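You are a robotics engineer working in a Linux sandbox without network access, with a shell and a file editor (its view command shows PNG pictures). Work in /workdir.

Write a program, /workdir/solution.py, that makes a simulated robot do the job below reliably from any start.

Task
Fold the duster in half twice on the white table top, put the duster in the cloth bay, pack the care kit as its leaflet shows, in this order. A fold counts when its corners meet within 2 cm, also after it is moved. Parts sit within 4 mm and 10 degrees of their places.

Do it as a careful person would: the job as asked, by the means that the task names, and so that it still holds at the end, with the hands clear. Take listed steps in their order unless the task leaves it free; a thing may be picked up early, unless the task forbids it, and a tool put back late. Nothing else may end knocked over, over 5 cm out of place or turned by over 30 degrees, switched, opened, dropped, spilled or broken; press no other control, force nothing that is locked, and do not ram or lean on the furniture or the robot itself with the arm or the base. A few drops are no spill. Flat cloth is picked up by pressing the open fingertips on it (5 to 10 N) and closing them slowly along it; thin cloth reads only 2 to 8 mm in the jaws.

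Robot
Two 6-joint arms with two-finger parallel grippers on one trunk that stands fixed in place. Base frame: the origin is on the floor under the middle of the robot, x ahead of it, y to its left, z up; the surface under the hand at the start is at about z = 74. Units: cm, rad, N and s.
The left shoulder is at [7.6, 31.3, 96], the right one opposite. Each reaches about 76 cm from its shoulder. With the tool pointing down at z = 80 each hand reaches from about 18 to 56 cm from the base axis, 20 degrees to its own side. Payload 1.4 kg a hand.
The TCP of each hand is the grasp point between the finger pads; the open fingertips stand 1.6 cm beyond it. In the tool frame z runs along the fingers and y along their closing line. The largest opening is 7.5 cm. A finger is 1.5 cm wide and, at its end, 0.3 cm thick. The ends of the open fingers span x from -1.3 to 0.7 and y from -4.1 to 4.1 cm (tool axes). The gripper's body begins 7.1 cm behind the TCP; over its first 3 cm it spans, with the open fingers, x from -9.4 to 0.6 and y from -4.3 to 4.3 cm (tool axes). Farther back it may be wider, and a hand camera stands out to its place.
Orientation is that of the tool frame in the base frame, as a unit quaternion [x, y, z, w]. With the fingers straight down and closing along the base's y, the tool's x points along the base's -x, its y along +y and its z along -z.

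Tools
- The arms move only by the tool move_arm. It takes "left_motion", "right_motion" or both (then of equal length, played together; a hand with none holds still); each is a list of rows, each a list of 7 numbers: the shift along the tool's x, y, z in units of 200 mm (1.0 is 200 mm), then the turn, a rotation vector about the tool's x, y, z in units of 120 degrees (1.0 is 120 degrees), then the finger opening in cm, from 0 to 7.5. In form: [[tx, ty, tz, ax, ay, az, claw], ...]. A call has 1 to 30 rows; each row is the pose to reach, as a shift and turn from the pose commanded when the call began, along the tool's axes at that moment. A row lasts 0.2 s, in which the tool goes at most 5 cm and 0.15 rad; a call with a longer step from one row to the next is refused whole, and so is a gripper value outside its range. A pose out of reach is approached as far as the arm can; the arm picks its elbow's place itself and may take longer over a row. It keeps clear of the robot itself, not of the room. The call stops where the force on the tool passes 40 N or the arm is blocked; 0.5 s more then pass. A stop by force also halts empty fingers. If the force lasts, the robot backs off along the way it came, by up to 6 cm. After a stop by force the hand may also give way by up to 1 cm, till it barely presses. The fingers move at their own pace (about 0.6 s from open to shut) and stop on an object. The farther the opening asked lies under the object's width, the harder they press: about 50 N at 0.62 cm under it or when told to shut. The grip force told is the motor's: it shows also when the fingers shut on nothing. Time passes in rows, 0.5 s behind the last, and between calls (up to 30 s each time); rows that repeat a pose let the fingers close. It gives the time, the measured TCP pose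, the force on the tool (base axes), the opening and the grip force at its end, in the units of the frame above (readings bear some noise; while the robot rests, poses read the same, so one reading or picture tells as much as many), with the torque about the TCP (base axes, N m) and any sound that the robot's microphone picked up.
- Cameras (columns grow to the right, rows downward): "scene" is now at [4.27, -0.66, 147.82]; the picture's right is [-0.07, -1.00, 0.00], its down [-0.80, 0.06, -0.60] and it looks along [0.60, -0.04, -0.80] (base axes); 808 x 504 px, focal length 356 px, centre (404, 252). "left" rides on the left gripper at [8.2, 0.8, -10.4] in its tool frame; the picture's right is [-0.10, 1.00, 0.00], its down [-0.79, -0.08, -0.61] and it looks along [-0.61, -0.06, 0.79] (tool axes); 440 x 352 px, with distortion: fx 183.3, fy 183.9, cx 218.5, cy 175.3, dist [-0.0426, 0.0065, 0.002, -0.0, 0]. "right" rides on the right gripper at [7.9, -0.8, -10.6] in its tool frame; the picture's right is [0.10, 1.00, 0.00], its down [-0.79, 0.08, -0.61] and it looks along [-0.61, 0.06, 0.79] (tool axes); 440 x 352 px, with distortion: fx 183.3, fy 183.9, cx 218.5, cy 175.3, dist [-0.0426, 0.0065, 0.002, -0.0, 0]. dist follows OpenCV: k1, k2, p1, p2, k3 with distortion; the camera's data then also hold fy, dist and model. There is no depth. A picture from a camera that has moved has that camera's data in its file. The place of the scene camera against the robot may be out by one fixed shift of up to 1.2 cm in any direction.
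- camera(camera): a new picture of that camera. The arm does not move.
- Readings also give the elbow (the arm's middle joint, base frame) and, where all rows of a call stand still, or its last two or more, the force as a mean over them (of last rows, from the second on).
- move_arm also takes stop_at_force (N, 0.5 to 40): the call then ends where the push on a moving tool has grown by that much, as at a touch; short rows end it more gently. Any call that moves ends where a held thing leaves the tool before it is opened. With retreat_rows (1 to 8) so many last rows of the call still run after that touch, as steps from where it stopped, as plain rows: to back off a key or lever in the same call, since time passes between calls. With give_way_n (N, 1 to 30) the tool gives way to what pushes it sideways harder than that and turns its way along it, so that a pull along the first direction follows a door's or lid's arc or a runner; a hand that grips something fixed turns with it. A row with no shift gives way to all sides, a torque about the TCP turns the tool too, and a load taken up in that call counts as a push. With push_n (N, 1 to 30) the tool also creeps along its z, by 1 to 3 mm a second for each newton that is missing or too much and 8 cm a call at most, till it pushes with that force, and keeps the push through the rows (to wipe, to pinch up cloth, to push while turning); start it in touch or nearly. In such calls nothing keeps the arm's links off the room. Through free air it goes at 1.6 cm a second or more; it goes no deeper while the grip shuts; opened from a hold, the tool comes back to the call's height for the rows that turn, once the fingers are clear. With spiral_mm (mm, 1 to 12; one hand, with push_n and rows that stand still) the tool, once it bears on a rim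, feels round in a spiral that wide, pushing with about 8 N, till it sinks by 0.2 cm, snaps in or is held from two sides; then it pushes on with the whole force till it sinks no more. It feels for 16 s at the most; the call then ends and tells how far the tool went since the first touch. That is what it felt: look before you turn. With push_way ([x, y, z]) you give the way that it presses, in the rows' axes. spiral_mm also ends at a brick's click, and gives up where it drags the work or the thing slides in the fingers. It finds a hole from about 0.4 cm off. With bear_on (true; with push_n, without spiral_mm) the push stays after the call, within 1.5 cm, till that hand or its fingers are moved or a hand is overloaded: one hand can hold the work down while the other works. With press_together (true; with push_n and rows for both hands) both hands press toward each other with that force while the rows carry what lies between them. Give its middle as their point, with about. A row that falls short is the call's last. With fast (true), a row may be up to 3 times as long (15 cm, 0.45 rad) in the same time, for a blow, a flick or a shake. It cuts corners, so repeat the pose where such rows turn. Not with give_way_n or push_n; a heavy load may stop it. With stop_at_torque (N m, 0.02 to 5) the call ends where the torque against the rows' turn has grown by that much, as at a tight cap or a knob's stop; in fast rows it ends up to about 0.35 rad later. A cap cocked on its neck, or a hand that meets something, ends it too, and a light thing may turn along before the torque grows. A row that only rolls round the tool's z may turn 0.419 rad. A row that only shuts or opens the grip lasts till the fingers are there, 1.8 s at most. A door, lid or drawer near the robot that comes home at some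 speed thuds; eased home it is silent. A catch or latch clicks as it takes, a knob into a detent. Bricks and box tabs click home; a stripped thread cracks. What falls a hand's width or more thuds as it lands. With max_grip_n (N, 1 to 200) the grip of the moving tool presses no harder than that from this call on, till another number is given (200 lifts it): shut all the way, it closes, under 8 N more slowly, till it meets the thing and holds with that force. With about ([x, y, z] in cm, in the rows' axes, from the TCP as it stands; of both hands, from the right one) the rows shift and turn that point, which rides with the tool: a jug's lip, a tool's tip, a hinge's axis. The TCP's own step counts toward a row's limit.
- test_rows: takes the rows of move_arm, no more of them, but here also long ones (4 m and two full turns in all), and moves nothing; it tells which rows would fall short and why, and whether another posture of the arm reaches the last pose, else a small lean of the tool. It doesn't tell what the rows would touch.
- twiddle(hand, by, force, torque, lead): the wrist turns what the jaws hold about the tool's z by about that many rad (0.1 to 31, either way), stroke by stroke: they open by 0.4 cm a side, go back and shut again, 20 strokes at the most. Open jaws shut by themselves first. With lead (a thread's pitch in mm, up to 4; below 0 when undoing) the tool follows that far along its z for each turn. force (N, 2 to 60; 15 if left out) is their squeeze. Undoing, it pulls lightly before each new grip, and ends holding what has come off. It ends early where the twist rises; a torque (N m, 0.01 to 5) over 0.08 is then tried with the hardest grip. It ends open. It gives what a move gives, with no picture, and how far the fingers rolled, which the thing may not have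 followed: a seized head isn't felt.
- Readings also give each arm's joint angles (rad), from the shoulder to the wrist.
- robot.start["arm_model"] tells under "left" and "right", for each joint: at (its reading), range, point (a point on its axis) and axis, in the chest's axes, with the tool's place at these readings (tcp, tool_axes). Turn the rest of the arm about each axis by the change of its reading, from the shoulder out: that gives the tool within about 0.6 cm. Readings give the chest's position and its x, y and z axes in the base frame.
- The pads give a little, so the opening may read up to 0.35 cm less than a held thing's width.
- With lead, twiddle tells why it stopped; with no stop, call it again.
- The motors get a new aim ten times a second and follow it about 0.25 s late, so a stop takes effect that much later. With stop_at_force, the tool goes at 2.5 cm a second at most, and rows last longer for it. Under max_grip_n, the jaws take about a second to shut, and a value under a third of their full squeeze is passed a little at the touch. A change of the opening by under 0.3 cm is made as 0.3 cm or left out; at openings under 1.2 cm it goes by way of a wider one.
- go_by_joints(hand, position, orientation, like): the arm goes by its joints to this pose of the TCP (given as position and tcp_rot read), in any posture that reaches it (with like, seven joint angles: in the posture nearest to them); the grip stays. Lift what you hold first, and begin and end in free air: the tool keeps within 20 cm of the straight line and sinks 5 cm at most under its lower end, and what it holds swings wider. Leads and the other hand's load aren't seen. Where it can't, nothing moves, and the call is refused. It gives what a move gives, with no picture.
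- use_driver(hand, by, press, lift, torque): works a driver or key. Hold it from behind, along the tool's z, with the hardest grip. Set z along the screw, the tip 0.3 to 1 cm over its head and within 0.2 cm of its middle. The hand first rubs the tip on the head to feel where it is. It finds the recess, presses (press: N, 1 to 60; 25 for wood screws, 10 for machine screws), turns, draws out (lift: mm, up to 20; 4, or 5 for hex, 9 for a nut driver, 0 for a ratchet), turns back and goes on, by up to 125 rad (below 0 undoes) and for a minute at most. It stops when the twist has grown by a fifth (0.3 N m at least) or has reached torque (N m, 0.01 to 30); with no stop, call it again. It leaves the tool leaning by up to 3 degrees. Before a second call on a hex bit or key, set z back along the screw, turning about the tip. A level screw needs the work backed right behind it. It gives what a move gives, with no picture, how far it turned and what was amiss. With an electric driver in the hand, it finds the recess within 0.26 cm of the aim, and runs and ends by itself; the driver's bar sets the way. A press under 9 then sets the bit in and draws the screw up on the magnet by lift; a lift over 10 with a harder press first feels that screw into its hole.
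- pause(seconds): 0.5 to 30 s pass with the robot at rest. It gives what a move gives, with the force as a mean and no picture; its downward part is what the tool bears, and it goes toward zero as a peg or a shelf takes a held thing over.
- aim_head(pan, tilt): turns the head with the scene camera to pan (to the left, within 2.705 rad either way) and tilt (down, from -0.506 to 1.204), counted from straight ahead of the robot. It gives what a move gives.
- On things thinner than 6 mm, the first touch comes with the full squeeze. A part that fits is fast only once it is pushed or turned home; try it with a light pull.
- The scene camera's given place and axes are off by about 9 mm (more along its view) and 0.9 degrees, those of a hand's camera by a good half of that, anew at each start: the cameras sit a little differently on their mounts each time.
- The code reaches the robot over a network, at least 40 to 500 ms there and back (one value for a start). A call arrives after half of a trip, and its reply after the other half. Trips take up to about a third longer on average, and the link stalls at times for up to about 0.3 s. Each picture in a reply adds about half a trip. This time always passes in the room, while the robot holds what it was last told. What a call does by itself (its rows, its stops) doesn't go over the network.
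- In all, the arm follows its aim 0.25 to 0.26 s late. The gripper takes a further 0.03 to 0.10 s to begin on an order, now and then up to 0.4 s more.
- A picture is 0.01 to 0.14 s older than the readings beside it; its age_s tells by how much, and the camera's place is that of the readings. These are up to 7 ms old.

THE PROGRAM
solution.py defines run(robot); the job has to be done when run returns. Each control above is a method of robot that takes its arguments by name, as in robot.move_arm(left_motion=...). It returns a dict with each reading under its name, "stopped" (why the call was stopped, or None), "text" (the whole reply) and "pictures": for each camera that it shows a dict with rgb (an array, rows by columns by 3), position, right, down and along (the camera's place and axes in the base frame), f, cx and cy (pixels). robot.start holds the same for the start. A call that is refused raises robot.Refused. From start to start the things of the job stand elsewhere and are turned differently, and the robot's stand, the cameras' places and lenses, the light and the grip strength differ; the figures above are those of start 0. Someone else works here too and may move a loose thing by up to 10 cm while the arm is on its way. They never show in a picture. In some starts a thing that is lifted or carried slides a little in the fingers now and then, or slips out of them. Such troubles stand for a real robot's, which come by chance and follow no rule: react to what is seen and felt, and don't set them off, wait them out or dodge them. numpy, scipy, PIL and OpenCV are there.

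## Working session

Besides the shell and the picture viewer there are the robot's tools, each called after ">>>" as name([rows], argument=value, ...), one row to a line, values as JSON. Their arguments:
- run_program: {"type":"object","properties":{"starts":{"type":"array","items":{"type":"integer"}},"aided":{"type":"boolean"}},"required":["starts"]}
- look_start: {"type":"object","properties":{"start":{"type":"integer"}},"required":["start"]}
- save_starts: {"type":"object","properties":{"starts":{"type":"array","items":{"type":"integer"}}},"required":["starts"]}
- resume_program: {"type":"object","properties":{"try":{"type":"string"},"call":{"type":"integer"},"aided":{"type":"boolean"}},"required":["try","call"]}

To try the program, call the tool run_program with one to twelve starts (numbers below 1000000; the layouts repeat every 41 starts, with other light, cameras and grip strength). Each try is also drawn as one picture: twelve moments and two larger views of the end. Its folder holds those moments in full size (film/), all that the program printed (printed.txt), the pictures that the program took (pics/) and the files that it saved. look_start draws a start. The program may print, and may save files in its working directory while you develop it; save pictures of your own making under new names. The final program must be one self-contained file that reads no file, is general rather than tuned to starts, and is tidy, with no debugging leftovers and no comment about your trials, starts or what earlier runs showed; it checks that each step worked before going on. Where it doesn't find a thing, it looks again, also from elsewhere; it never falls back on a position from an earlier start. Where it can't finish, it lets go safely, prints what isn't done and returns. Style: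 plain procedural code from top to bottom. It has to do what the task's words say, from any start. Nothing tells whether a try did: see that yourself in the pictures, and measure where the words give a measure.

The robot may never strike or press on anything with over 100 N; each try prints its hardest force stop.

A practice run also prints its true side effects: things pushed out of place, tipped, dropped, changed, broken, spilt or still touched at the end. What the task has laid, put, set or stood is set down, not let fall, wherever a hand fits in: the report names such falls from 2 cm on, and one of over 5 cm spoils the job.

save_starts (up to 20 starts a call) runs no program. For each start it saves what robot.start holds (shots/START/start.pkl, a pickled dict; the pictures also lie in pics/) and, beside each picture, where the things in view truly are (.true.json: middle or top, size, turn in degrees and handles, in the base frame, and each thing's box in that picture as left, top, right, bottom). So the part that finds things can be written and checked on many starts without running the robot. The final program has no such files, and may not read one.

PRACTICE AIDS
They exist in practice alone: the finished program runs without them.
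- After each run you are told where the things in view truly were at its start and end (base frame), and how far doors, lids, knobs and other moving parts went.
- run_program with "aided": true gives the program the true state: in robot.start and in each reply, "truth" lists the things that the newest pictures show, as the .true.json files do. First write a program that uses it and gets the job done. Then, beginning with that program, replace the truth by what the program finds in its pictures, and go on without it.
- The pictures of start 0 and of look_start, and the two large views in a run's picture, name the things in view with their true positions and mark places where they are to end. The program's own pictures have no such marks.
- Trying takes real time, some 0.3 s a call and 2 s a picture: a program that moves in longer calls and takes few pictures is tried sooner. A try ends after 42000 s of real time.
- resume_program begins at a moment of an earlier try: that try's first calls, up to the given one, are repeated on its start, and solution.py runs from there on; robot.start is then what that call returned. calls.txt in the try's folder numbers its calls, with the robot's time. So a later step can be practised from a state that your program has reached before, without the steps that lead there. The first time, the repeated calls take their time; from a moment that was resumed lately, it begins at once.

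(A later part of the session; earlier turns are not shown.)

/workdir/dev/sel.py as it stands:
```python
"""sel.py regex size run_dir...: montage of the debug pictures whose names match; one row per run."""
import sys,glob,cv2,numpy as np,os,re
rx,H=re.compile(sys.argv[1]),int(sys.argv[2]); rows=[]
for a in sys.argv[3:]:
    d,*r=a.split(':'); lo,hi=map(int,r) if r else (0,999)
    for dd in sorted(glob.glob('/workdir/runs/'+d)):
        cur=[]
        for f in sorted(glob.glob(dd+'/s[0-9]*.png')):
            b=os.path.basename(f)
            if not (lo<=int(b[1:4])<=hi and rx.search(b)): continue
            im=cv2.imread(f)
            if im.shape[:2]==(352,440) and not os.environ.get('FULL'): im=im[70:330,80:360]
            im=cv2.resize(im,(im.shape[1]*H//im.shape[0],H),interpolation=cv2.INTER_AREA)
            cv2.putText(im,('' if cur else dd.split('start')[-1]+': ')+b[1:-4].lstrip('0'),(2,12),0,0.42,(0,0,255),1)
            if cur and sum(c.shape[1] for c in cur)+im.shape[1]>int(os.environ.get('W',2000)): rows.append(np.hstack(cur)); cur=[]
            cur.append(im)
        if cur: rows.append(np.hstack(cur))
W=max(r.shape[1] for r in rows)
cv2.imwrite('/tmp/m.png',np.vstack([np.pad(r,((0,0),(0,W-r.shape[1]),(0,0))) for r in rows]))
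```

```bash
cd /workdir/runs; for s in 3 5 7 9 11 13 16 17 18; do echo "=== $s"; awk '/ START /{p=1} p{print} /RELEASED|LOST/{p=0}' 185_start$s/log.txt | grep -v "bear" | sed -e "s/in tool .* F /F /" | cut -c1-200; done | head -230
```

```text
=== 3
 460.4 START (-0.1 0.3 0.7) (-29.1 0.2 1.1) (-28.8 1.0 0.0) max 29.1
 464.5 corner right 0.82 [32.24 -6.83] [-0.2  0.2] 0.00 (2, array([ 2.4, 13.9])) 
 477.4    pinch right [34.8  -6.19] open 3.8 down [-0.28 -0.06 -0.18] got [-0.39  1.73 -0.09] gap 0.22 (2, [-2.0, 9.8, -1.5])
 481.1 top 49 tent ([[62.1, 3.6, 74.1], [61.1, 4.4, 74.7], [32.6, 5.6, 76.9], [33.4, 7.1, 74.2]], 0.44, 83.9) area 213 [1.4, 28.6, 3.2, 28.9, 29.7, 27.8]
 481.1 TENT [ 0.05 -0.94] [[0.1, 0.2], [-0.5, -1.4]]
 490.8 behind [-0.01 -0.03  0.9 ]
 490.8 SHOW ready top/bot [[-0.5, 2.3, 2.9], [0.2, 0.7, 0.2]] L [1.  4.6 2.8] K [5.  9.1 8.7] F 0.1 6.03 0.22 far [[29.1, 1.5, 0.1], [28.0, 0.8, 0.7]]
 492.7 SHOW in top/bot [[0.4, 2.1, 3.4], [0.3, 0.6, 0.6]] L [4.1 4.7 2.9] K [5.  9.1 8.7] F 0.2 6.03 0.22 far [[29.1, 1.5, 0.1], [28.0, 0.8, 0.7]]
 497.0 SHOW shut top/bot [[1.0, 2.3, 4.8], [1.1, 1.5, 1.9]] L [2.7 5.2 2.2] K [5.  9.1 8.7] F 1.2 0.22 0.22 far [[27.8, 1.4, 0.1], [25.8, 0.7, 0.8]]
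 502.1 SHOW lay top/bot [[-9.7, 2.7, 18.6], [-11.0, 0.8, 16.7]] L [-9.7  4.7 14.6] K [-9.8 12.3 13.7] F -0.2 0.22 0.22 far [[8.0, -0.1, 0.1], [6.2, -0.8, 0.8]]
 502.1 corner left 0.68 [41.96  7.12] [-0.4  0.8] -0.12 (0, array([ 0.1, -0.7])) 
 506.6 SHOW lay top/bot [[0.6, 0.4, 10.3], [-1.1, -1.8, 9.0]] L [-1.1  2.   6.6] K [-2.  10.   6.8] F -0.8 0.22 0.22 far [[8.8, 0.4, 0.1], [7.1, -0.6, 0.9]]
 506.6 corner left 0.80 [41.56  7.92] [0.7 0. ] -0.12 (0, array([ 0.1, -1.3])) 
 509.1 SHOW lay top/bot [[5.1, 1.0, 6.7], [3.4, -1.3, 5.7]] L [3.1 2.3 3.1] K [ 1.3 10.1  3.7] F -0.3 0.22 0.22 far [[9.0, 0.4, 0.1], [7.3, -0.5, 0.9]]
 509.1 corner left 0.81 [42.26  7.92] [ 0.4 -0.1] 0.00 (0, array([-0.1, -1.2])) 
 511.4 SHOW down top/bot [[7.5, 1.3, 4.8], [5.8, -0.9, 3.7]] L [5.6 2.7 1.2] K [ 4.3 10.6  1.8] F 2.7 0.22 0.22 far [[9.3, 0.6, 0.1], [7.9, -0.5, 0.4]]
 513.9 RELEASED (-1.7 0.8 0.1) (1.3 -0.4 0.0) (-0.9 1.5 0.8) max 3.2
=== 5
 495.7 START (-0.6 0.5 0.0) (-29.2 0.7 1.0) (-29.1 0.2 0.1) max 29.2
 499.8 corner right 0.82 [32.1  -6.38] [-0.2  0.3] 0.00 (3, array([ 2.6, 13.4])) 
 516.0    pinch right [34.68 -5.79] open 3.8 down [-0.27 -0.05  0.15] got [0.69 2.07 0.24] gap 0.2 (3, [-0.0, 11.8, -2.2])
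 519.9 top 48 tent ([[63.3, 2.7, 74.1], [62.8, 3.4, 74.1], [34.8, 8.5, 74.9], [35.1, 8.0, 74.7]], 0.41, 84.6) area 192 [0.9, 28.5, 0.6, 28.7, 29.1, 28.1]
 519.9 TENT [0.62 0.07] [[0.3, 0.1], [-0.1, 0.6]]
 530.8 behind [-0.03  0.01  0.78]
 530.8 SHOW ready top/bot [[0.6, -0.6, 0.9], [0.9, -0.2, 0.7]] L [1.6 3.6 2.9] K [5.8 8.2 8.9] F 0.8 5.96 0.2 far [[29.6, 0.9, 0.1], [29.0, 0.3, 0.1]]
 532.8 SHOW in top/bot [[0.6, -0.6, 0.8], [0.9, -0.1, 0.6]] L [4.7 3.7 2.8] K [5.8 8.2 8.9] F 0.2 5.96 0.2 far [[29.6, 0.9, 0.1], [29.0, 0.3, 0.1]]
 537.4 SHOW shut top/bot [[2.6, -0.4, 3.8], [2.2, 0.0, 2.1]] L [3.5 4.2 2.2] K [5.7 8.2 8.8] F 2.0 0.21 0.2 far [[29.4, 0.8, 0.1], [28.7, 0.2, 0.1]]
 542.9 SHOW lay top/bot [[-9.4, 1.4, 17.8], [-10.8, 1.0, 16.7]] L [-10.3   4.9  14.7] K [-10.4  12.3  14. ] F -0.9 0.21 0.2 far [[7.3, 1.5, 0.1], [6.2, 1.0, 0.1]]
 542.9 corner left 0.78 [41.91  6.82] [-0.8 -0.8] 0.00 (0, array([ 0.1, -0.6])) 
 547.7 SHOW lay top/bot [[0.8, 1.5, 9.1], [-0.9, 1.0, 8.6]] L [-1.3  4.7  6.6] K [-1.5 12.6  7. ] F -1.1 0.21 0.2 far [[7.3, 1.5, 0.2], [6.2, 1.0, 0.1]]
 547.7 corner left 0.79 [41.11  6.02] [-0.1  0.4] 0.06 (1, array([-0.8, -0.3])) 
 550.5 SHOW lay top/bot [[4.9, 1.5, 5.3], [3.4, 1.2, 5.0]] L [2.7 5.  3.3] K [ 3.1 13.   4.2] F -0.1 0.21 0.2 far [[7.0, 0.7, 0.1], [5.8, 0.4, 0.1]]
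 550.5 corner left 0.78 [41.01  6.42] [-0.1  0.7] 0.18 (0, array([ 0.2, -0.9])) 
 553.5 SHOW down top/bot [[6.9, 0.8, 3.6], [5.1, 0.7, 3.5]] L [5.2 4.5 1.8] K [ 7.5 12.1  2.7] F 3.1 0.21 0.2 far [[7.3, 0.8, 0.2], [6.6, 0.4, 0.2]]
 556.2 RELEASED (-0.6 0.8 0.0) (0.7 0.5 0.0) (-0.5 0.9 0.0) max 1.3
=== 7
 643.6 START (-0.2 0.7 1.2) (-29.3 1.0 1.0) (-29.2 0.9 0.1) max 29.3
 647.6 corner right 0.79 [32.8  -6.44] [-0.1  0.5] 0.00 (2, array([ 2.3, 13.7])) 
 662.3    pinch right [35.46 -5.59] open 3.8 down [-0.16 -0.01  0.06] got [0.37 2.17 0.14] gap 0.2 (2, [-0.2, 12.0, -1.8])
 665.8 top 60 tent ([[63.9, 3.9, 75.4], [64.0, 3.1, 74.2], [35.0, 8.2, 74.2], [35.0, 8.3, 75.0]], 0.42, 84.8) area 190 [1.4, 29.4, 0.8, 29.2, 29.2, 29.5]
 665.8 TENT [ 0.01 -0.03] [[0.2, 0.1], [0.2, 0.2]]
 675.3 behind [-0.02 -0.03  0.88]
 675.3 SHOW ready top/bot [[0.2, -0.1, 1.0], [0.2, -0.0, 0.2]] L [1.  3.7 2.8] K [5.3 8.3 8.8] F 0.2 5.97 0.2 far [[29.6, 1.3, 0.2], [29.4, 0.5, 1.4]]
 677.1 SHOW in top/bot [[0.3, -0.1, 0.9], [0.2, -0.0, 0.1]] L [4.1 3.8 2.9] K [5.3 8.3 8.8] F 1.1 5.97 0.2 far [[29.6, 1.3, 0.2], [29.4, 0.5, 1.4]]
 681.3 SHOW shut top/bot [[1.7, -0.2, 3.2], [0.3, 2.0, 2.0]] L [2.6 4.3 2.3] K [5.2 8.4 8.8] F 2.0 0.2 0.2 far [[28.5, 1.1, 0.2], [28.4, 0.4, 1.5]]
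 686.5 SHOW lay top/bot [[-10.1, 1.1, 17.1], [-12.0, 1.0, 16.1]] L [-10.8   4.8  14.7] K [-10.9  12.3  13.9] F -0.1 0.2 0.2 far [[7.1, 2.1, 0.2], [6.8, 1.5, 1.5]]
 686.5 corner left 0.78 [41.94  7.27] [-0.7 -1.3] 0.00 (0, array([ 0. , -0.1])) 
 690.7 SHOW lay top/bot [[0.0, 1.8, 8.8], [-1.4, 1.6, 8.3]] L [-1.5  5.2  6.7] K [-1.8 13.1  7. ] F 0.0 0.2 0.2 far [[6.8, 1.9, 0.1], [6.5, 1.0, 0.9]]
 690.7 corner left 0.81 [41.24  5.97] [-0.2  0.8] 0.06 (0, array([-0.1, -0.5])) 
 693.0 SHOW lay top/bot [[4.2, 1.6, 4.7], [2.5, 1.4, 4.8]] L [2.3 5.  3.3] K [ 2.6 13.   4.1] F 0.3 0.2 0.2 far [[6.7, 1.8, 0.1], [6.2, 0.8, 0.9]]
 693.0 corner left 0.81 [41.04  6.77] [0.2 0.1] 0.00 (0, array([-0.5, -0.3])) 
 695.0 SHOW down top/bot [[6.2, 1.3, 3.0], [4.5, 1.4, 3.0]] L [4.7 5.  1.4] K [ 5.1 12.6  2.4] F 2.8 0.2 0.2 far [[6.7, 1.4, 0.1], [6.3, 0.4, 0.4]]
 697.4 RELEASED (-0.4 1.0 0.3) (-0.2 0.9 0.3) (-0.8 0.3 0.9) max 1.3
1168.2 START (0.4 0.5 0.1) (-28.7 0.6 0.9) (-29.0 0.3 0.3) max 29.4
1172.2 corner right 0.81 [32.93 -6.54] [-0.1  0.2] 0.00 (0, array([ 2.3, 14.1])) 
1187.4    pinch right [35.6 -6. ] open 3.8 down [-0.31 -0.02  0.06] got [0.33 1.59 0.26] gap 0.17 (0, [-0.3, 12.4, -1.7])
1191.0 top 124 tent ([[35.6, 8.1, 75.9], [64.0, 3.5, 74.1], [64.5, 4.0, 74.2], [36.0, 8.1, 75.8]], 0.43, 84.9) area 200 [28.8, 0.7, 28.8, 0.4, 29.2, 28.4]
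1191.0 TENT [ 0.86 -0.17] [[0.1, 0.2], [-0.3, 0.2]]
1200.5 behind [ 0.04 -0.09  0.77]
1200.5 SHOW ready top/bot [[1.0, -0.1, 1.9], [0.6, -0.0, 2.0]] L [1.8 3.8 2.9] K [5.5 9.3 9. ] F 0.1 6.04 0.17 far [[29.3, 0.8, 0.1], [29.8, 0.2, 0.2]]
1202.4 SHOW in top/bot [[1.3, -0.3, 2.2], [1.2, -0.3, 2.2]] L [5.  3.9 2.9] K [5.5 9.3 9.1] F -0.1 6.04 0.17 far [[29.3, 0.8, 0.1], [29.8, 0.2, 0.2]]
1206.6 SHOW shut top/bot [[2.4, -0.3, 3.7], [1.6, -0.2, 2.9]] L [3.2 4.3 1.8] K [5.5 9.3 9. ] F 0.7 0.2 0.17 far [[27.9, 0.6, 0.1], [28.3, -0.0, 0.2]]
1211.8 SHOW lay top/bot [[-9.4, 2.2, 17.9], [-11.9, 1.3, 17.7]] L [-11.    5.1  14.8] K [-11.1  12.9  14.4] F 0.1 0.2 0.17 far [[5.0, -0.2, 0.1], [5.3, -0.8, 0.2]]
1211.8 corner left 0.58 [41.94  7.22] [-1.6  0.3] 0.00 (1, array([-0.5,  0.2])) 
1216.0 SHOW lay top/bot [[-0.4, 1.1, 9.1], [-2.6, 0.4, 9.8]] L [-2.8  3.8  6.7] K [-3.  12.1  7.4] F -0.2 0.2 0.17 far [[5.0, -0.2, 0.1], [5.3, -0.8, 0.3]]
1216.0 corner left 0.78 [40.34  7.52] [-0.4  1.1] 0.12 (2, array([ 0.3, -0.4])) 
1218.3 SHOW lay top/bot [[3.8, 0.6, 4.9], [1.7, 0.0, 6.3]] L [1.  3.5 3.3] K [ 2.1 11.8  4.5] F 0.5 0.2 0.17 far [[4.9, -0.2, 0.1], [5.2, -0.7, 0.1]]
1218.3 corner left 0.79 [39.94  8.62] [0.  0.1] 0.00 (2, array([ 0.2, -0.5])) 
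1220.3 SHOW down top/bot [[5.2, -0.2, 2.8], [3.8, -0.1, 3.6]] L [3.2 3.2 0.7] K [ 4.6 11.4  2.3] F 0.1 0.2 0.17 far [[4.4, -0.6, 0.1], [4.8, -1.2, 0.1]]
1222.7 RELEASED (0.3 0.5 0.1) (1.4 -0.1 0.3) (1.1 0.1 0.3) max 1.4
=== 9
 519.9 START (0.7 0.3 0.4) (-28.0 0.1 0.9) (-28.7 0.3 -0.4) max 29.3
 524.1 corner right 0.82 [32.4  -6.21] [0.  0.1] 0.00 (3, array([ 2.5, 13.7])) 
 540.2    pinch right [35.17 -5.75] open 3.8 down [-0.33  0.03  0.2 ] got [0.46 1.47 0.3 ] gap 0.2 (3, [-0.8, 11.2, -0.9])
 544.1 top 47 tent ([[33.5, 7.4, 75.1], [61.9, 4.0, 74.6], [62.7, 4.2, 74.9], [34.6, 7.5, 76.1]], 0.43, 83.9) area 215 [28.6, 0.9, 28.3, 1.5, 29.4, 27.6]
 544.1 TENT [ 1.85 -1.31] [[-1.0, 0.5], [-2.1, 0.3]]
 555.0 behind [-0.25 -0.09  0.92]
 555.0 SHOW ready top/bot [[0.4, 1.9, 1.5], [-0.4, 2.8, 0.1]] L [3.1 4.9 2.8] K [5.8 9.5 9.1] F 0.6 5.98 0.2 far [[28.4, 0.9, 0.6], [29.1, 0.6, 0.9]]
 557.0 SHOW in top/bot [[1.5, 0.6, 3.0], [0.8, 4.0, 0.1]] L [5.8 5.1 2.9] K [5.8 9.5 9.1] F 0.0 5.98 0.2 far [[28.4, 0.9, 0.6], [29.1, 0.6, 0.9]]
 561.5 SHOW shut top/bot [[2.6, 0.3, 4.3], [3.7, 6.4, 0.6]] L [4.4 5.7 2.1] K [5.8 9.6 9.1] F 1.8 0.22 0.2 far [[28.2, 1.0, 0.6], [28.9, 0.6, 0.9]]
 567.0 SHOW lay top/bot [[-8.1, 2.7, 18.9], [-12.0, 5.0, 13.1]] L [-9.9  5.  14.7] K [-10.4  11.9  14.3] F -1.6 0.22 0.2 far [[4.6, -3.1, 0.5], [5.2, -3.6, 0.8]]
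 567.0 corner left 0.57 [41.94  7.56] [-1.6  0.5] 0.00 (1, array([-1.1,  3. ])) 
 571.6 SHOW lay top/bot [[0.9, 0.8, 9.7], [-4.3, 3.8, 5.8]] L [-2.1  3.5  6.6] K [-2.3 11.1  7.4] F -0.2 0.22 0.2 far [[4.6, -3.1, 0.6], [5.3, -3.5, 0.9]]
 571.6 corner left 0.55 [40.34  8.06] [0. 0.] 0.00 (1, array([-1.1,  3. ])) 
 574.4 SHOW lay top/bot [[5.1, 1.2, 5.8], [-0.8, 3.9, 2.4]] L [1.8 4.  3.2] K [ 1.8 11.7  4.3] F -0.8 0.22 0.2 far [[4.7, -3.1, 0.6], [5.4, -3.5, 0.9]]
 574.4 corner left 0.55 [40.34  8.06] [0. 0.] 0.00 (3, array([-1.1, -1.3])) 
 576.9 SHOW down top/bot [[7.1, 1.3, 4.2], [0.9, 3.6, 0.9]] L [3.7 4.  1.5] K [ 4.4 11.6  2.1] F 2.8 0.22 0.2 far [[5.2, -3.2, 0.6], [6.0, -3.6, 1.0]]
 579.5 RELEASED (0.8 0.3 0.4) (3.6 -2.6 -0.4) (3.0 -3.0 -0.2) max 4.5
=== 11
1119.4 START (-1.6 1.5 0.3) (-29.2 1.6 0.0) (-28.7 0.4 0.0) max 29.2
1123.6 corner right 0.82 [33.15 -7.1 ] [-0.1  0.2] 0.00 (1, array([ 2.3, 12.8])) 
1140.1    pinch right [35.82 -6.53] open 3.8 down [-0.2  -0.03  0.15] got [0.31 1.96 0.23] gap 0.09 (1, [-0.5, 10.8, -2.1])
1144.1 top 80 tent ([[36.4, 7.9, 74.1], [36.8, 6.4, 74.1], [65.1, 2.1, 74.1], [63.8, 3.8, 74.5]], 0.5, 76.1) area 321 [1.6, 28.6, 2.2, 27.7, 29.3, 27.1]
1144.1 TENT [0.16 0.13] [[0.1, -0.1], [0.6, -1.5]]
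1154.2 behind [ 0.07 -0.05  0.84]
1154.2 SHOW ready top/bot [[0.2, -0.1, 0.1], [0.8, 1.4, 0.1]] L [1.1 3.5 2.9] K [5.8 8.8 9. ] F 1.1 6.03 0.09 far [[29.4, 2.3, 0.1], [27.9, 0.7, 0.5]]
1156.6 SHOW in top/bot [[0.2, -0.1, 0.1], [0.8, 1.4, 0.1]] L [4.3 3.7 2.9] K [5.8 8.8 9. ] F 1.3 6.03 0.09 far [[29.4, 2.3, 0.1], [27.9, 0.7, 0.5]]
1161.2 SHOW shut top/bot [[0.2, -0.1, 0.1], [0.8, 1.4, 0.1]] L [2.  3.6 1.3] K [5.8 8.8 9. ] F 1.0 0.0 0.09 far [[29.4, 2.3, 0.1], [27.9, 0.7, 0.5]]
1167.6 LOST 3.0 0.09 ['work_on_duster', 'second_fold', 'take_both_layers']
1186.6 START (-1.5 1.5 0.4) (-29.8 1.8 0.0) (-29.2 0.0 0.0) max 29.8
1190.8 corner right 0.79 [32.78 -6.16] [0.4 0. ] 0.03 (1, array([ 1.8, 12.4])) 
1207.4    pinch right [35.95 -5.79] open 3.8 down [0.09 0.15 0.18] got [0.27 1.49 0.28] gap 0.18 (1, [-2.5, 9.7, -1.9])
1211.6 top 86 tent ([[33.7, 4.5, 76.0], [35.6, 0.7, 74.5], [62.8, 0.7, 74.1], [61.7, 2.5, 74.3]], 0.4, 84.9) area 179 [4.5, 27.2, 2.1, 28.1, 29.4, 26.2]
1211.6 TENT [-0.98 -3.94] [[-0.9, -0.7], [1.5, -4.1]]
1222.8 behind [ 0.12 -0.12 -0.17]
1222.8 SHOW ready top/bot [[-1.4, 6.1, 2.3], [1.1, 8.8, 0.1]] L [-0.1  7.5  3.9] K [5.3 9.7 9.1] F 0.8 6.0 0.18 far [[27.5, 4.1, 0.1], [26.0, 2.5, 0.4]]
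1225.1 SHOW in top/bot [[1.9, 9.5, 0.7], [3.9, 10.2, 0.1]] L [2.7 7.7 2.6] K [5.4 9.7 9.1] F 0.1 6.0 0.18 far [[27.5, 4.2, 0.1], [26.0, 2.5, 0.5]]
1229.7 SHOW shut top/bot [[1.4, 9.4, 1.6], [4.2, 10.3, 0.1]] L [1.2 8.  1.6] K [5.4 9.7 9.1] F 1.4 0.18 0.18 far [[27.5, 4.2, 0.1], [25.5, 2.3, 0.6]]
1235.3 SHOW lay top/bot [[-11.2, 5.7, 15.7], [-11.6, 11.9, 5.2]] L [-11.3   4.3  16. ] K [-11.4  13.5  13.9] F 0.8 0.18 0.18 far [[6.9, 4.8, 0.1], [5.0, 2.7, 0.4]]
1235.3 corner left 0.66 [41.92  7.6 ] [-0.7 -3.7] -0.18 (2, array([-0.2, -1. ])) 
1238.3    PLAY None ['right hand out of reach, approached as far as the arm can: row 3 (row 3: joint 6 at its end (1 is at the shoulder); short by 0.9 cm and 0.052 rad)']
1239.5    PLAY None ['right hand out of reach, approached as far as the arm can: row 1 (row 1: joint 6 at its end (1 is at the shoulder); short by 2.1 cm and 0.105 rad)']
1240.4    PLAY None ['right hand out of reach, approached as far as the arm can: row 1 (row 1: joint 6 at its end (1 is at the shoulder); short by 2.3 cm and 0.087 rad)']
1242.2 SHOW lay top/bot [[-2.2, 7.8, 7.5], [-10.9, 13.8, 1.6]] L [-2.2  6.3  7.7] K [-4.1 15.6  6.4] F -0.2 0.18 0.18 far [[6.3, 4.7, 0.1], [4.3, 2.8, 0.5]]
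1242.2 corner left 0.70 [41.22  3.9 ] [-0.6  0.4] 0.06 (2, array([-0.1, -1.2])) 
1245.2 SHOW lay top/bot [[1.0, 8.6, 4.0], [-8.7, 13.9, 2.5]] L [1.2 7.2 4.2] K [-0.2 16.4  3.5] F 0.4 0.18 0.18 far [[6.4, 4.5, 0.1], [4.3, 2.7, 0.5]]
1245.2 corner left 0.70 [40.62  4.3 ] [0.  0.1] 0.12 (2, array([ 0. , -1.1])) 
1248.0 SHOW down top/bot [[3.5, 8.7, 1.5], [-4.8, 16.6, 2.8]] L [3.9 7.4 1.7] K [ 3.8 16.7  1.7] F 1.4 0.18 0.18 far [[6.2, 3.6, 0.1], [3.6, 2.3, 0.2]]
1250.8 RELEASED (-2.5 1.2 0.3) (0.1 -0.8 2.0) (-11.2 -13.2 2.7) max 17.5
=== 13
 817.7 START (-1.3 -0.5 1.0) (-29.4 0.3 0.1) (-29.3 0.6 0.0) max 29.4
 821.7 corner right 0.82 [32.5  -6.59] [-0.2  0.1] 0.00 (2, array([ 2. , 14.2])) 
 834.0    pinch right [35.06 -6.11] open 3.8 down [-0.35 -0.04 -0.  ] got [0.07 1.65 0.02] gap 0.21 (2, [-2.2, 9.7, -1.8])
 837.5 top 71 tent ([[62.9, 4.2, 74.1], [33.8, 6.6, 74.1], [32.8, 4.6, 76.6], [60.8, 4.1, 75.1]], 0.43, 84.0) area 197 [29.2, 3.4, 28.0, 2.3, 30.2, 27.1]
 837.5 TENT [-0.21 -1.91] [[0.1, 0.2], [-0.6, -1.9]]
 847.7 behind [-0.37  0.19  0.7 ]
 847.7 SHOW ready top/bot [[-0.8, 4.5, 2.5], [-0.0, 1.8, 0.1]] L [1.2 5.8 3. ] K [5.2 9.3 8.8] F 0.8 5.95 0.21 far [[29.1, 0.7, 0.1], [27.0, 1.1, 1.1]]
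 849.5 SHOW in top/bot [[-0.2, 5.5, 3.3], [0.1, 2.1, 0.1]] L [3.8 5.7 2.7] K [5.3 9.3 8.8] F 0.0 5.95 0.21 far [[29.1, 0.7, 0.1], [27.0, 1.1, 1.1]]
 853.6 SHOW shut top/bot [[0.3, 5.3, 4.7], [1.8, 1.8, 1.8]] L [2.2 6.1 1.8] K [5.3 9.3 8.8] F 2.3 0.21 0.21 far [[28.2, 0.5, 0.1], [25.5, 0.7, 1.1]]
 858.8 SHOW lay top/bot [[-9.9, 5.3, 18.5], [-9.7, 0.9, 16.4]] L [-10.1   5.   14.8] K [-10.6  12.5  13.6] F 0.0 0.21 0.21 far [[8.2, 1.8, 0.1], [5.6, 1.8, 1.1]]
 858.8 corner left 0.80 [41.95  7.24] [-0.1 -1.5] -0.06 (0, array([ 0.3, -0.3])) 
 862.8 SHOW lay top/bot [[0.9, 5.4, 10.1], [1.1, 1.1, 7.9]] L [-0.6  4.7  6.7] K [-1.4 12.7  6.9] F 0.0 0.21 0.21 far [[8.2, 1.8, 0.1], [5.6, 1.8, 1.1]]
 862.8 corner left 0.82 [41.85  5.74] [0.  0.4] 0.00 (0, array([ 0.3, -0.7])) 
 865.0 SHOW lay top/bot [[5.1, 5.8, 6.6], [3.7, 1.4, 5.1]] L [3.3 5.1 3.4] K [ 2.3 13.2  4.1] F -0.7 0.21 0.21 far [[8.1, 1.7, 0.1], [5.5, 1.7, 1.1]]
 865.0 corner left 0.82 [41.85  6.14] [-0.1  0.1] 0.06 (0, array([ 0.3, -0.7])) 
 866.9 SHOW down top/bot [[7.5, 5.8, 4.6], [6.0, 1.3, 3.2]] L [5.6 5.2 1.5] K [ 5.4 13.1  2.6] F 2.5 0.21 0.21 far [[8.1, 1.2, 0.1], [5.6, 1.5, 1.1]]
 869.3 RELEASED (-2.2 0.0 0.9) (2.5 -2.7 0.3) (-0.1 0.1 1.1) max 5.5
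=== 16
 544.6 START (0.5 -0.0 0.3) (-28.0 0.1 0.5) (-27.8 0.0 0.4) max 28.5
 548.7 corner right 0.81 [32.53 -4.44] [-0.1  0.6] -0.03 (3, array([ 3.5, 13.8])) 
 565.1    pinch right [35.22 -3.67] open 3.8 down [-0.21 -0.07 -0.16] got [ 0.43  2.19 -0.06] gap 0.16 (3, [0.7, 12.2, -1.2])
 568.9 top 51 tent ([[63.1, 5.2, 74.6], [63.6, 5.1, 74.8], [35.8, 11.1, 75.2], [35.8, 10.9, 75.0]], 0.44, 83.6) area 196 [0.5, 28.4, 0.3, 27.9, 27.9, 28.4]
 568.9 TENT [0.67 0.54] [[0.4, 0.2], [0.3, 0.4]]
 578.5 behind [ 0.02 -0.04  0.74]
 578.5 SHOW ready top/bot [[1.0, -1.0, 1.2], [1.0, -0.8, 1.0]] L [1.6 3.1 3. ] K [5.3 8.8 8.5] F 0.2 6.05 0.13 far [[28.9, 0.4, 0.6], [29.4, 0.4, 0.8]]
 580.7 SHOW in top/bot [[1.3, -1.3, 1.0], [1.4, -0.6, 0.9]] L [4.9 3.2 2.8] K [5.4 8.7 8.5] F 0.4 6.05 0.13 far [[28.9, 0.4, 0.6], [29.4, 0.4, 0.8]]
 585.2 SHOW shut top/bot [[2.4, -1.9, 2.3], [2.3, -0.8, 1.5]] L [3.  3.3 1.6] K [5.4 8.7 8.5] F 0.6 0.22 0.13 far [[28.9, 0.5, 0.5], [29.3, 0.5, 0.8]]
 590.6    PLAY None ['right hand out of reach, approached as far as the arm can: row 22 (row 22: joint 6 at its end (1 is at the shoulder); short by 1.3 cm and 0.0 rad)']
 591.6    PLAY None ['right hand out of reach, approached as far as the arm can: row 1 (row 1: joint 6 at its end (1 is at the shoulder); short by 0.9 cm and 0.017 rad)']
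 592.5    PLAY None ['right hand out of reach, approached as far as the arm can: row 1 (row 1: joint 6 at its end (1 is at the shoulder); short by 0.9 cm and 0.017 rad)']
 593.4    PLAY None ['right hand out of reach, approached as far as the arm can: row 1 (row 1: joint 6 at its end (1 is at the shoulder); short by 0.8 cm and 0.017 rad)']
 593.4 SHOW lay top/bot [[-12.1, -0.7, 17.8], [-12.1, -0.1, 16.4]] L [-11.5   4.3  15.6] K [-10.7  13.6  13.4] F -0.9 0.22 0.13 far [[5.5, -1.9, 0.6], [5.9, -2.0, 0.9]]
 593.4 corner left 0.56 [41.9   9.21] [-1.2  1.2] 0.00 (0, array([0. , 0.9])) 
 596.2    PLAY None ['right hand out of reach, approached as far as the arm can: row 4 (row 4: joint 6 at its end (1 is at the shoulder); short by 1.0 cm and 0.017 rad)']
 598.5 SHOW lay top/bot [[-1.9, -1.8, 8.8], [-2.4, -1.2, 7.4]] L [-3.1  2.9  6.9] K [-3.1 13.1  5.8] F -0.8 0.22 0.13 far [[5.5, -1.9, 0.6], [5.9, -2.0, 0.9]]
 598.5 corner left 0.78 [40.7  10.41] [-0.1  1.3] 0.06 (0, array([ 0.1, -0.4])) 
 601.2 SHOW lay top/bot [[2.3, -2.5, 5.0], [1.6, -1.9, 3.8]] L [0.7 2.2 3.5] K [ 1.4 12.6  2.6] F -0.4 0.22 0.13 far [[5.5, -1.9, 0.6], [5.9, -2.0, 0.9]]
 601.2 corner left 0.79 [40.6  11.71] [0.1 0. ] 0.00 (0, array([ 0. , -0.4])) 
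 603.5 SHOW down top/bot [[5.1, -2.7, 2.3], [2.4, -1.9, 1.7]] L [3.2 2.  0.9] K [ 3.6 12.6  1.2] F 1.3 0.22 0.13 far [[5.5, -1.9, 0.1], [6.0, -2.0, 0.7]]
 606.1 RELEASED (0.4 0.3 0.0) (0.1 0.6 0.1) (-1.8 0.5 0.3) max 2.2
=== 17
 751.2 START (-1.1 0.9 1.1) (-29.2 1.3 -0.5) (-28.3 1.1 -0.3) max 29.2
 755.5 corner right 0.81 [32.24  0.03] [0.1 0.3] 0.00 (3, array([ 3.2, 13.5])) 
 770.1    pinch right [35.12  0.6 ] open 3.8 down [-0.28 -0.1  -0.02] got [0.27 1.81 0.05] gap 0.24 (3, [0.3, 11.9, -1.3])
 773.9 top 64 tent ([[63.3, 8.3, 74.6], [62.4, 9.4, 75.7], [33.9, 13.3, 74.2], [34.7, 13.3, 74.2]], 0.41, 85.1) area 159 [1.8, 28.8, 0.8, 29.0, 29.8, 28.0]
 773.9 TENT [ 0.21 -1.79] [[0.2, 0.8], [-0.6, 0.7]]
 783.5 behind [-0.04  0.09  0.74]
 783.5 SHOW ready top/bot [[-0.5, 1.3, 0.1], [0.4, 1.1, 0.2]] L [1.2 5.6 3. ] K [5.6 8.6 8.9] F 0.6 6.02 0.24 far [[29.4, 1.4, 0.6], [28.4, 0.5, 1.7]]
 785.5 SHOW in top/bot [[-0.2, 2.2, 0.2], [0.5, 1.4, 0.1]] L [4.3 5.4 2.8] K [5.6 8.6 8.9] F -0.1 6.02 0.24 far [[29.4, 1.4, 0.6], [28.4, 0.5, 1.7]]
 789.9 SHOW shut top/bot [[2.0, 1.0, 3.6], [2.1, 1.5, 1.9]] L [3.  5.9 2.3] K [5.5 8.7 8.9] F 2.3 0.2 0.24 far [[29.0, 1.4, 0.6], [27.9, 0.4, 1.7]]
 794.9    PLAY None ['right hand out of reach, approached as far as the arm can: row 20 (row 20: joint 6 at its end (1 is at the shoulder); short by 1.4 cm and 0.017 rad)']
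 795.8    PLAY None ['right hand out of reach, approached as far as the arm can: row 1 (row 1: joint 6 at its end (1 is at the shoulder); short by 2.5 cm and 0.035 rad)']
 796.6    PLAY None ['right hand out of reach, approached as far as the arm can: row 1 (row 1: joint 6 at its end (1 is at the shoulder); short by 3.0 cm and 0.052 rad)']
 797.5    PLAY None ['right hand out of reach, approached as far as the arm can: row 1 (row 1: joint 6 at its end (1 is at the shoulder); short by 2.8 cm and 0.07 rad)']
 797.5 SHOW lay top/bot [[-10.7, 0.4, 18.9], [-11.3, 0.3, 17.5]] L [-10.9   4.4  15.9] K [-8.4 11.5 13.4] F -1.4 0.2 0.22 far [[6.5, 0.7, 0.6], [5.5, -0.3, 1.7]]
 797.5 corner left 0.74 [41.91 13.17] [-1.1  0.4] -0.18 (1, array([-0.9,  0.2])) 
 800.0    PLAY None ['right hand out of reach, approached as far as the arm can: row 1 (row 1: joint 6 at its end (1 is at the shoulder); short by 1.0 cm and 0.035 rad)']
 801.0    PLAY None ['right hand out of reach, approached as far as the arm can: row 1 (row 1: joint 6 at its end (1 is at the shoulder); short by 3.1 cm and 0.14 rad)']
 801.9    PLAY None ['right hand out of reach, approached as far as the arm can: row 1 (row 1: joint 6 at its end (1 is at the shoulder); short by 2.6 cm and 0.105 rad)']
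 802.8    PLAY None ['right hand out of reach, approached as far as the arm can: row 1 (row 1: joint 6 at its end (1 is at the shoulder); short by 2.3 cm and 0.105 rad)']
 802.8 LOST 0.2 0.22 ['work_on_duster', 'second_fold', 'carry_cloth']
=== 18
 855.4 START (-0.3 0.7 1.1) (-28.3 0.9 0.0) (-28.2 -0.6 0.0) max 28.3
 859.5 corner right 0.82 [33.98 -4.97] [0.1 0.1] 0.00 (3, array([ 2.8, 12.5])) 
 872.5    pinch right [36.86 -4.67] open 3.8 down [-0.46 -0.04  0.17] got [-0.01  1.5   0.2 ] gap 0.23 (3, [0.2, 11.2, -2.0])
 876.3 top 73 tent ([[36.5, 9.0, 74.5], [64.4, 4.2, 75.2], [64.6, 3.5, 74.1], [36.6, 7.7, 74.1]], 0.43, 84.6) area 189 [28.3, 1.3, 28.3, 1.4, 28.6, 28.0]
 876.3 TENT [ 2.16 -0.68] [[-2.0, -0.3], [-1.7, -1.6]]
 886.9 behind [0.19 0.08 0.99]
 886.9 SHOW ready top/bot [[0.2, 1.0, 0.5], [0.5, 2.3, 0.1]] L [3.  4.5 2.7] K [5.6 9.3 9. ] F 1.6 5.95 0.23 far [[28.8, 1.3, 0.1], [28.5, 0.7, 1.2]]
 889.1 SHOW in top/bot [[0.7, 0.5, 1.6], [0.5, 2.4, 0.1]] L [6.3 4.5 2.9] K [5.6 9.3 9. ] F -0.3 5.95 0.23 far [[28.8, 1.3, 0.1], [28.5, 0.7, 1.2]]
 893.5 SHOW shut top/bot [[1.0, 1.4, 3.0], [0.2, 2.6, 0.1]] L [4.4 4.8 1.8] K [5.6 9.3 9. ] F 1.2 0.17 0.23 far [[28.6, 1.4, 0.1], [27.8, 0.6, 1.3]]
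 898.4 SHOW lay top/bot [[-8.8, 1.6, 18.3], [-14.0, 6.4, 4.3]] L [-7.4  4.9 14.7] K [-7.7 12.7 14. ] F -0.8 0.17 0.23 far [[10.6, 0.6, 0.1], [9.1, -0.5, 1.2]]
 898.4 corner left 0.55 [47.12  7.74] [0. 0.] 0.00 (2, array([-0.2, -0.6])) 
 902.7 SHOW lay top/bot [[2.2, 0.8, 10.5], [-7.1, 11.2, -1.5]] L [2.1 4.1 6.8] K [ 2.  12.1  7.1] F 0.5 0.17 0.23 far [[10.6, 0.6, 0.1], [9.1, -0.6, 1.2]]
 902.7 corner left 0.66 [47.12  7.74] [0. 1.] 0.06 (1, array([-1.4, -0.2])) 
 905.3 SHOW lay top/bot [[5.6, 0.8, 7.1], [-5.4, 11.7, 1.2]] L [6.1 3.4 3.3] K [ 6.6 11.5  4.3] F 0.2 0.17 0.23 far [[10.5, 0.2, 0.1], [9.0, -0.8, 1.2]]
 905.3 corner left 0.66 [47.12  8.74] [0.  0.3] 0.06 (2, array([-0.2, -1.5])) 
 907.6 SHOW down top/bot [[7.3, 0.9, 5.6], [-1.0, 13.3, 2.5]] L [8.3 3.2 1.6] K [ 9.7 11.   2.5] F 3.5 0.17 0.23 far [[11.0, -0.1, 0.2], [9.4, -1.2, 1.1]]
 910.2 RELEASED (-1.7 1.6 0.8) (0.1 1.8 1.2) (-14.5 -11.9 1.2) max 20.0
```

```bash
cd /workdir/dev; W=2000 python3 sel.py 'Ttent|Lready|Lin|Lshut|Llay|Ldown|Lrel' 170 185_start3 185_start5 185_start7 185_start9 185_start11 185_start13 185_start16 185_start17 185_start18
```

```text
(no output)
```

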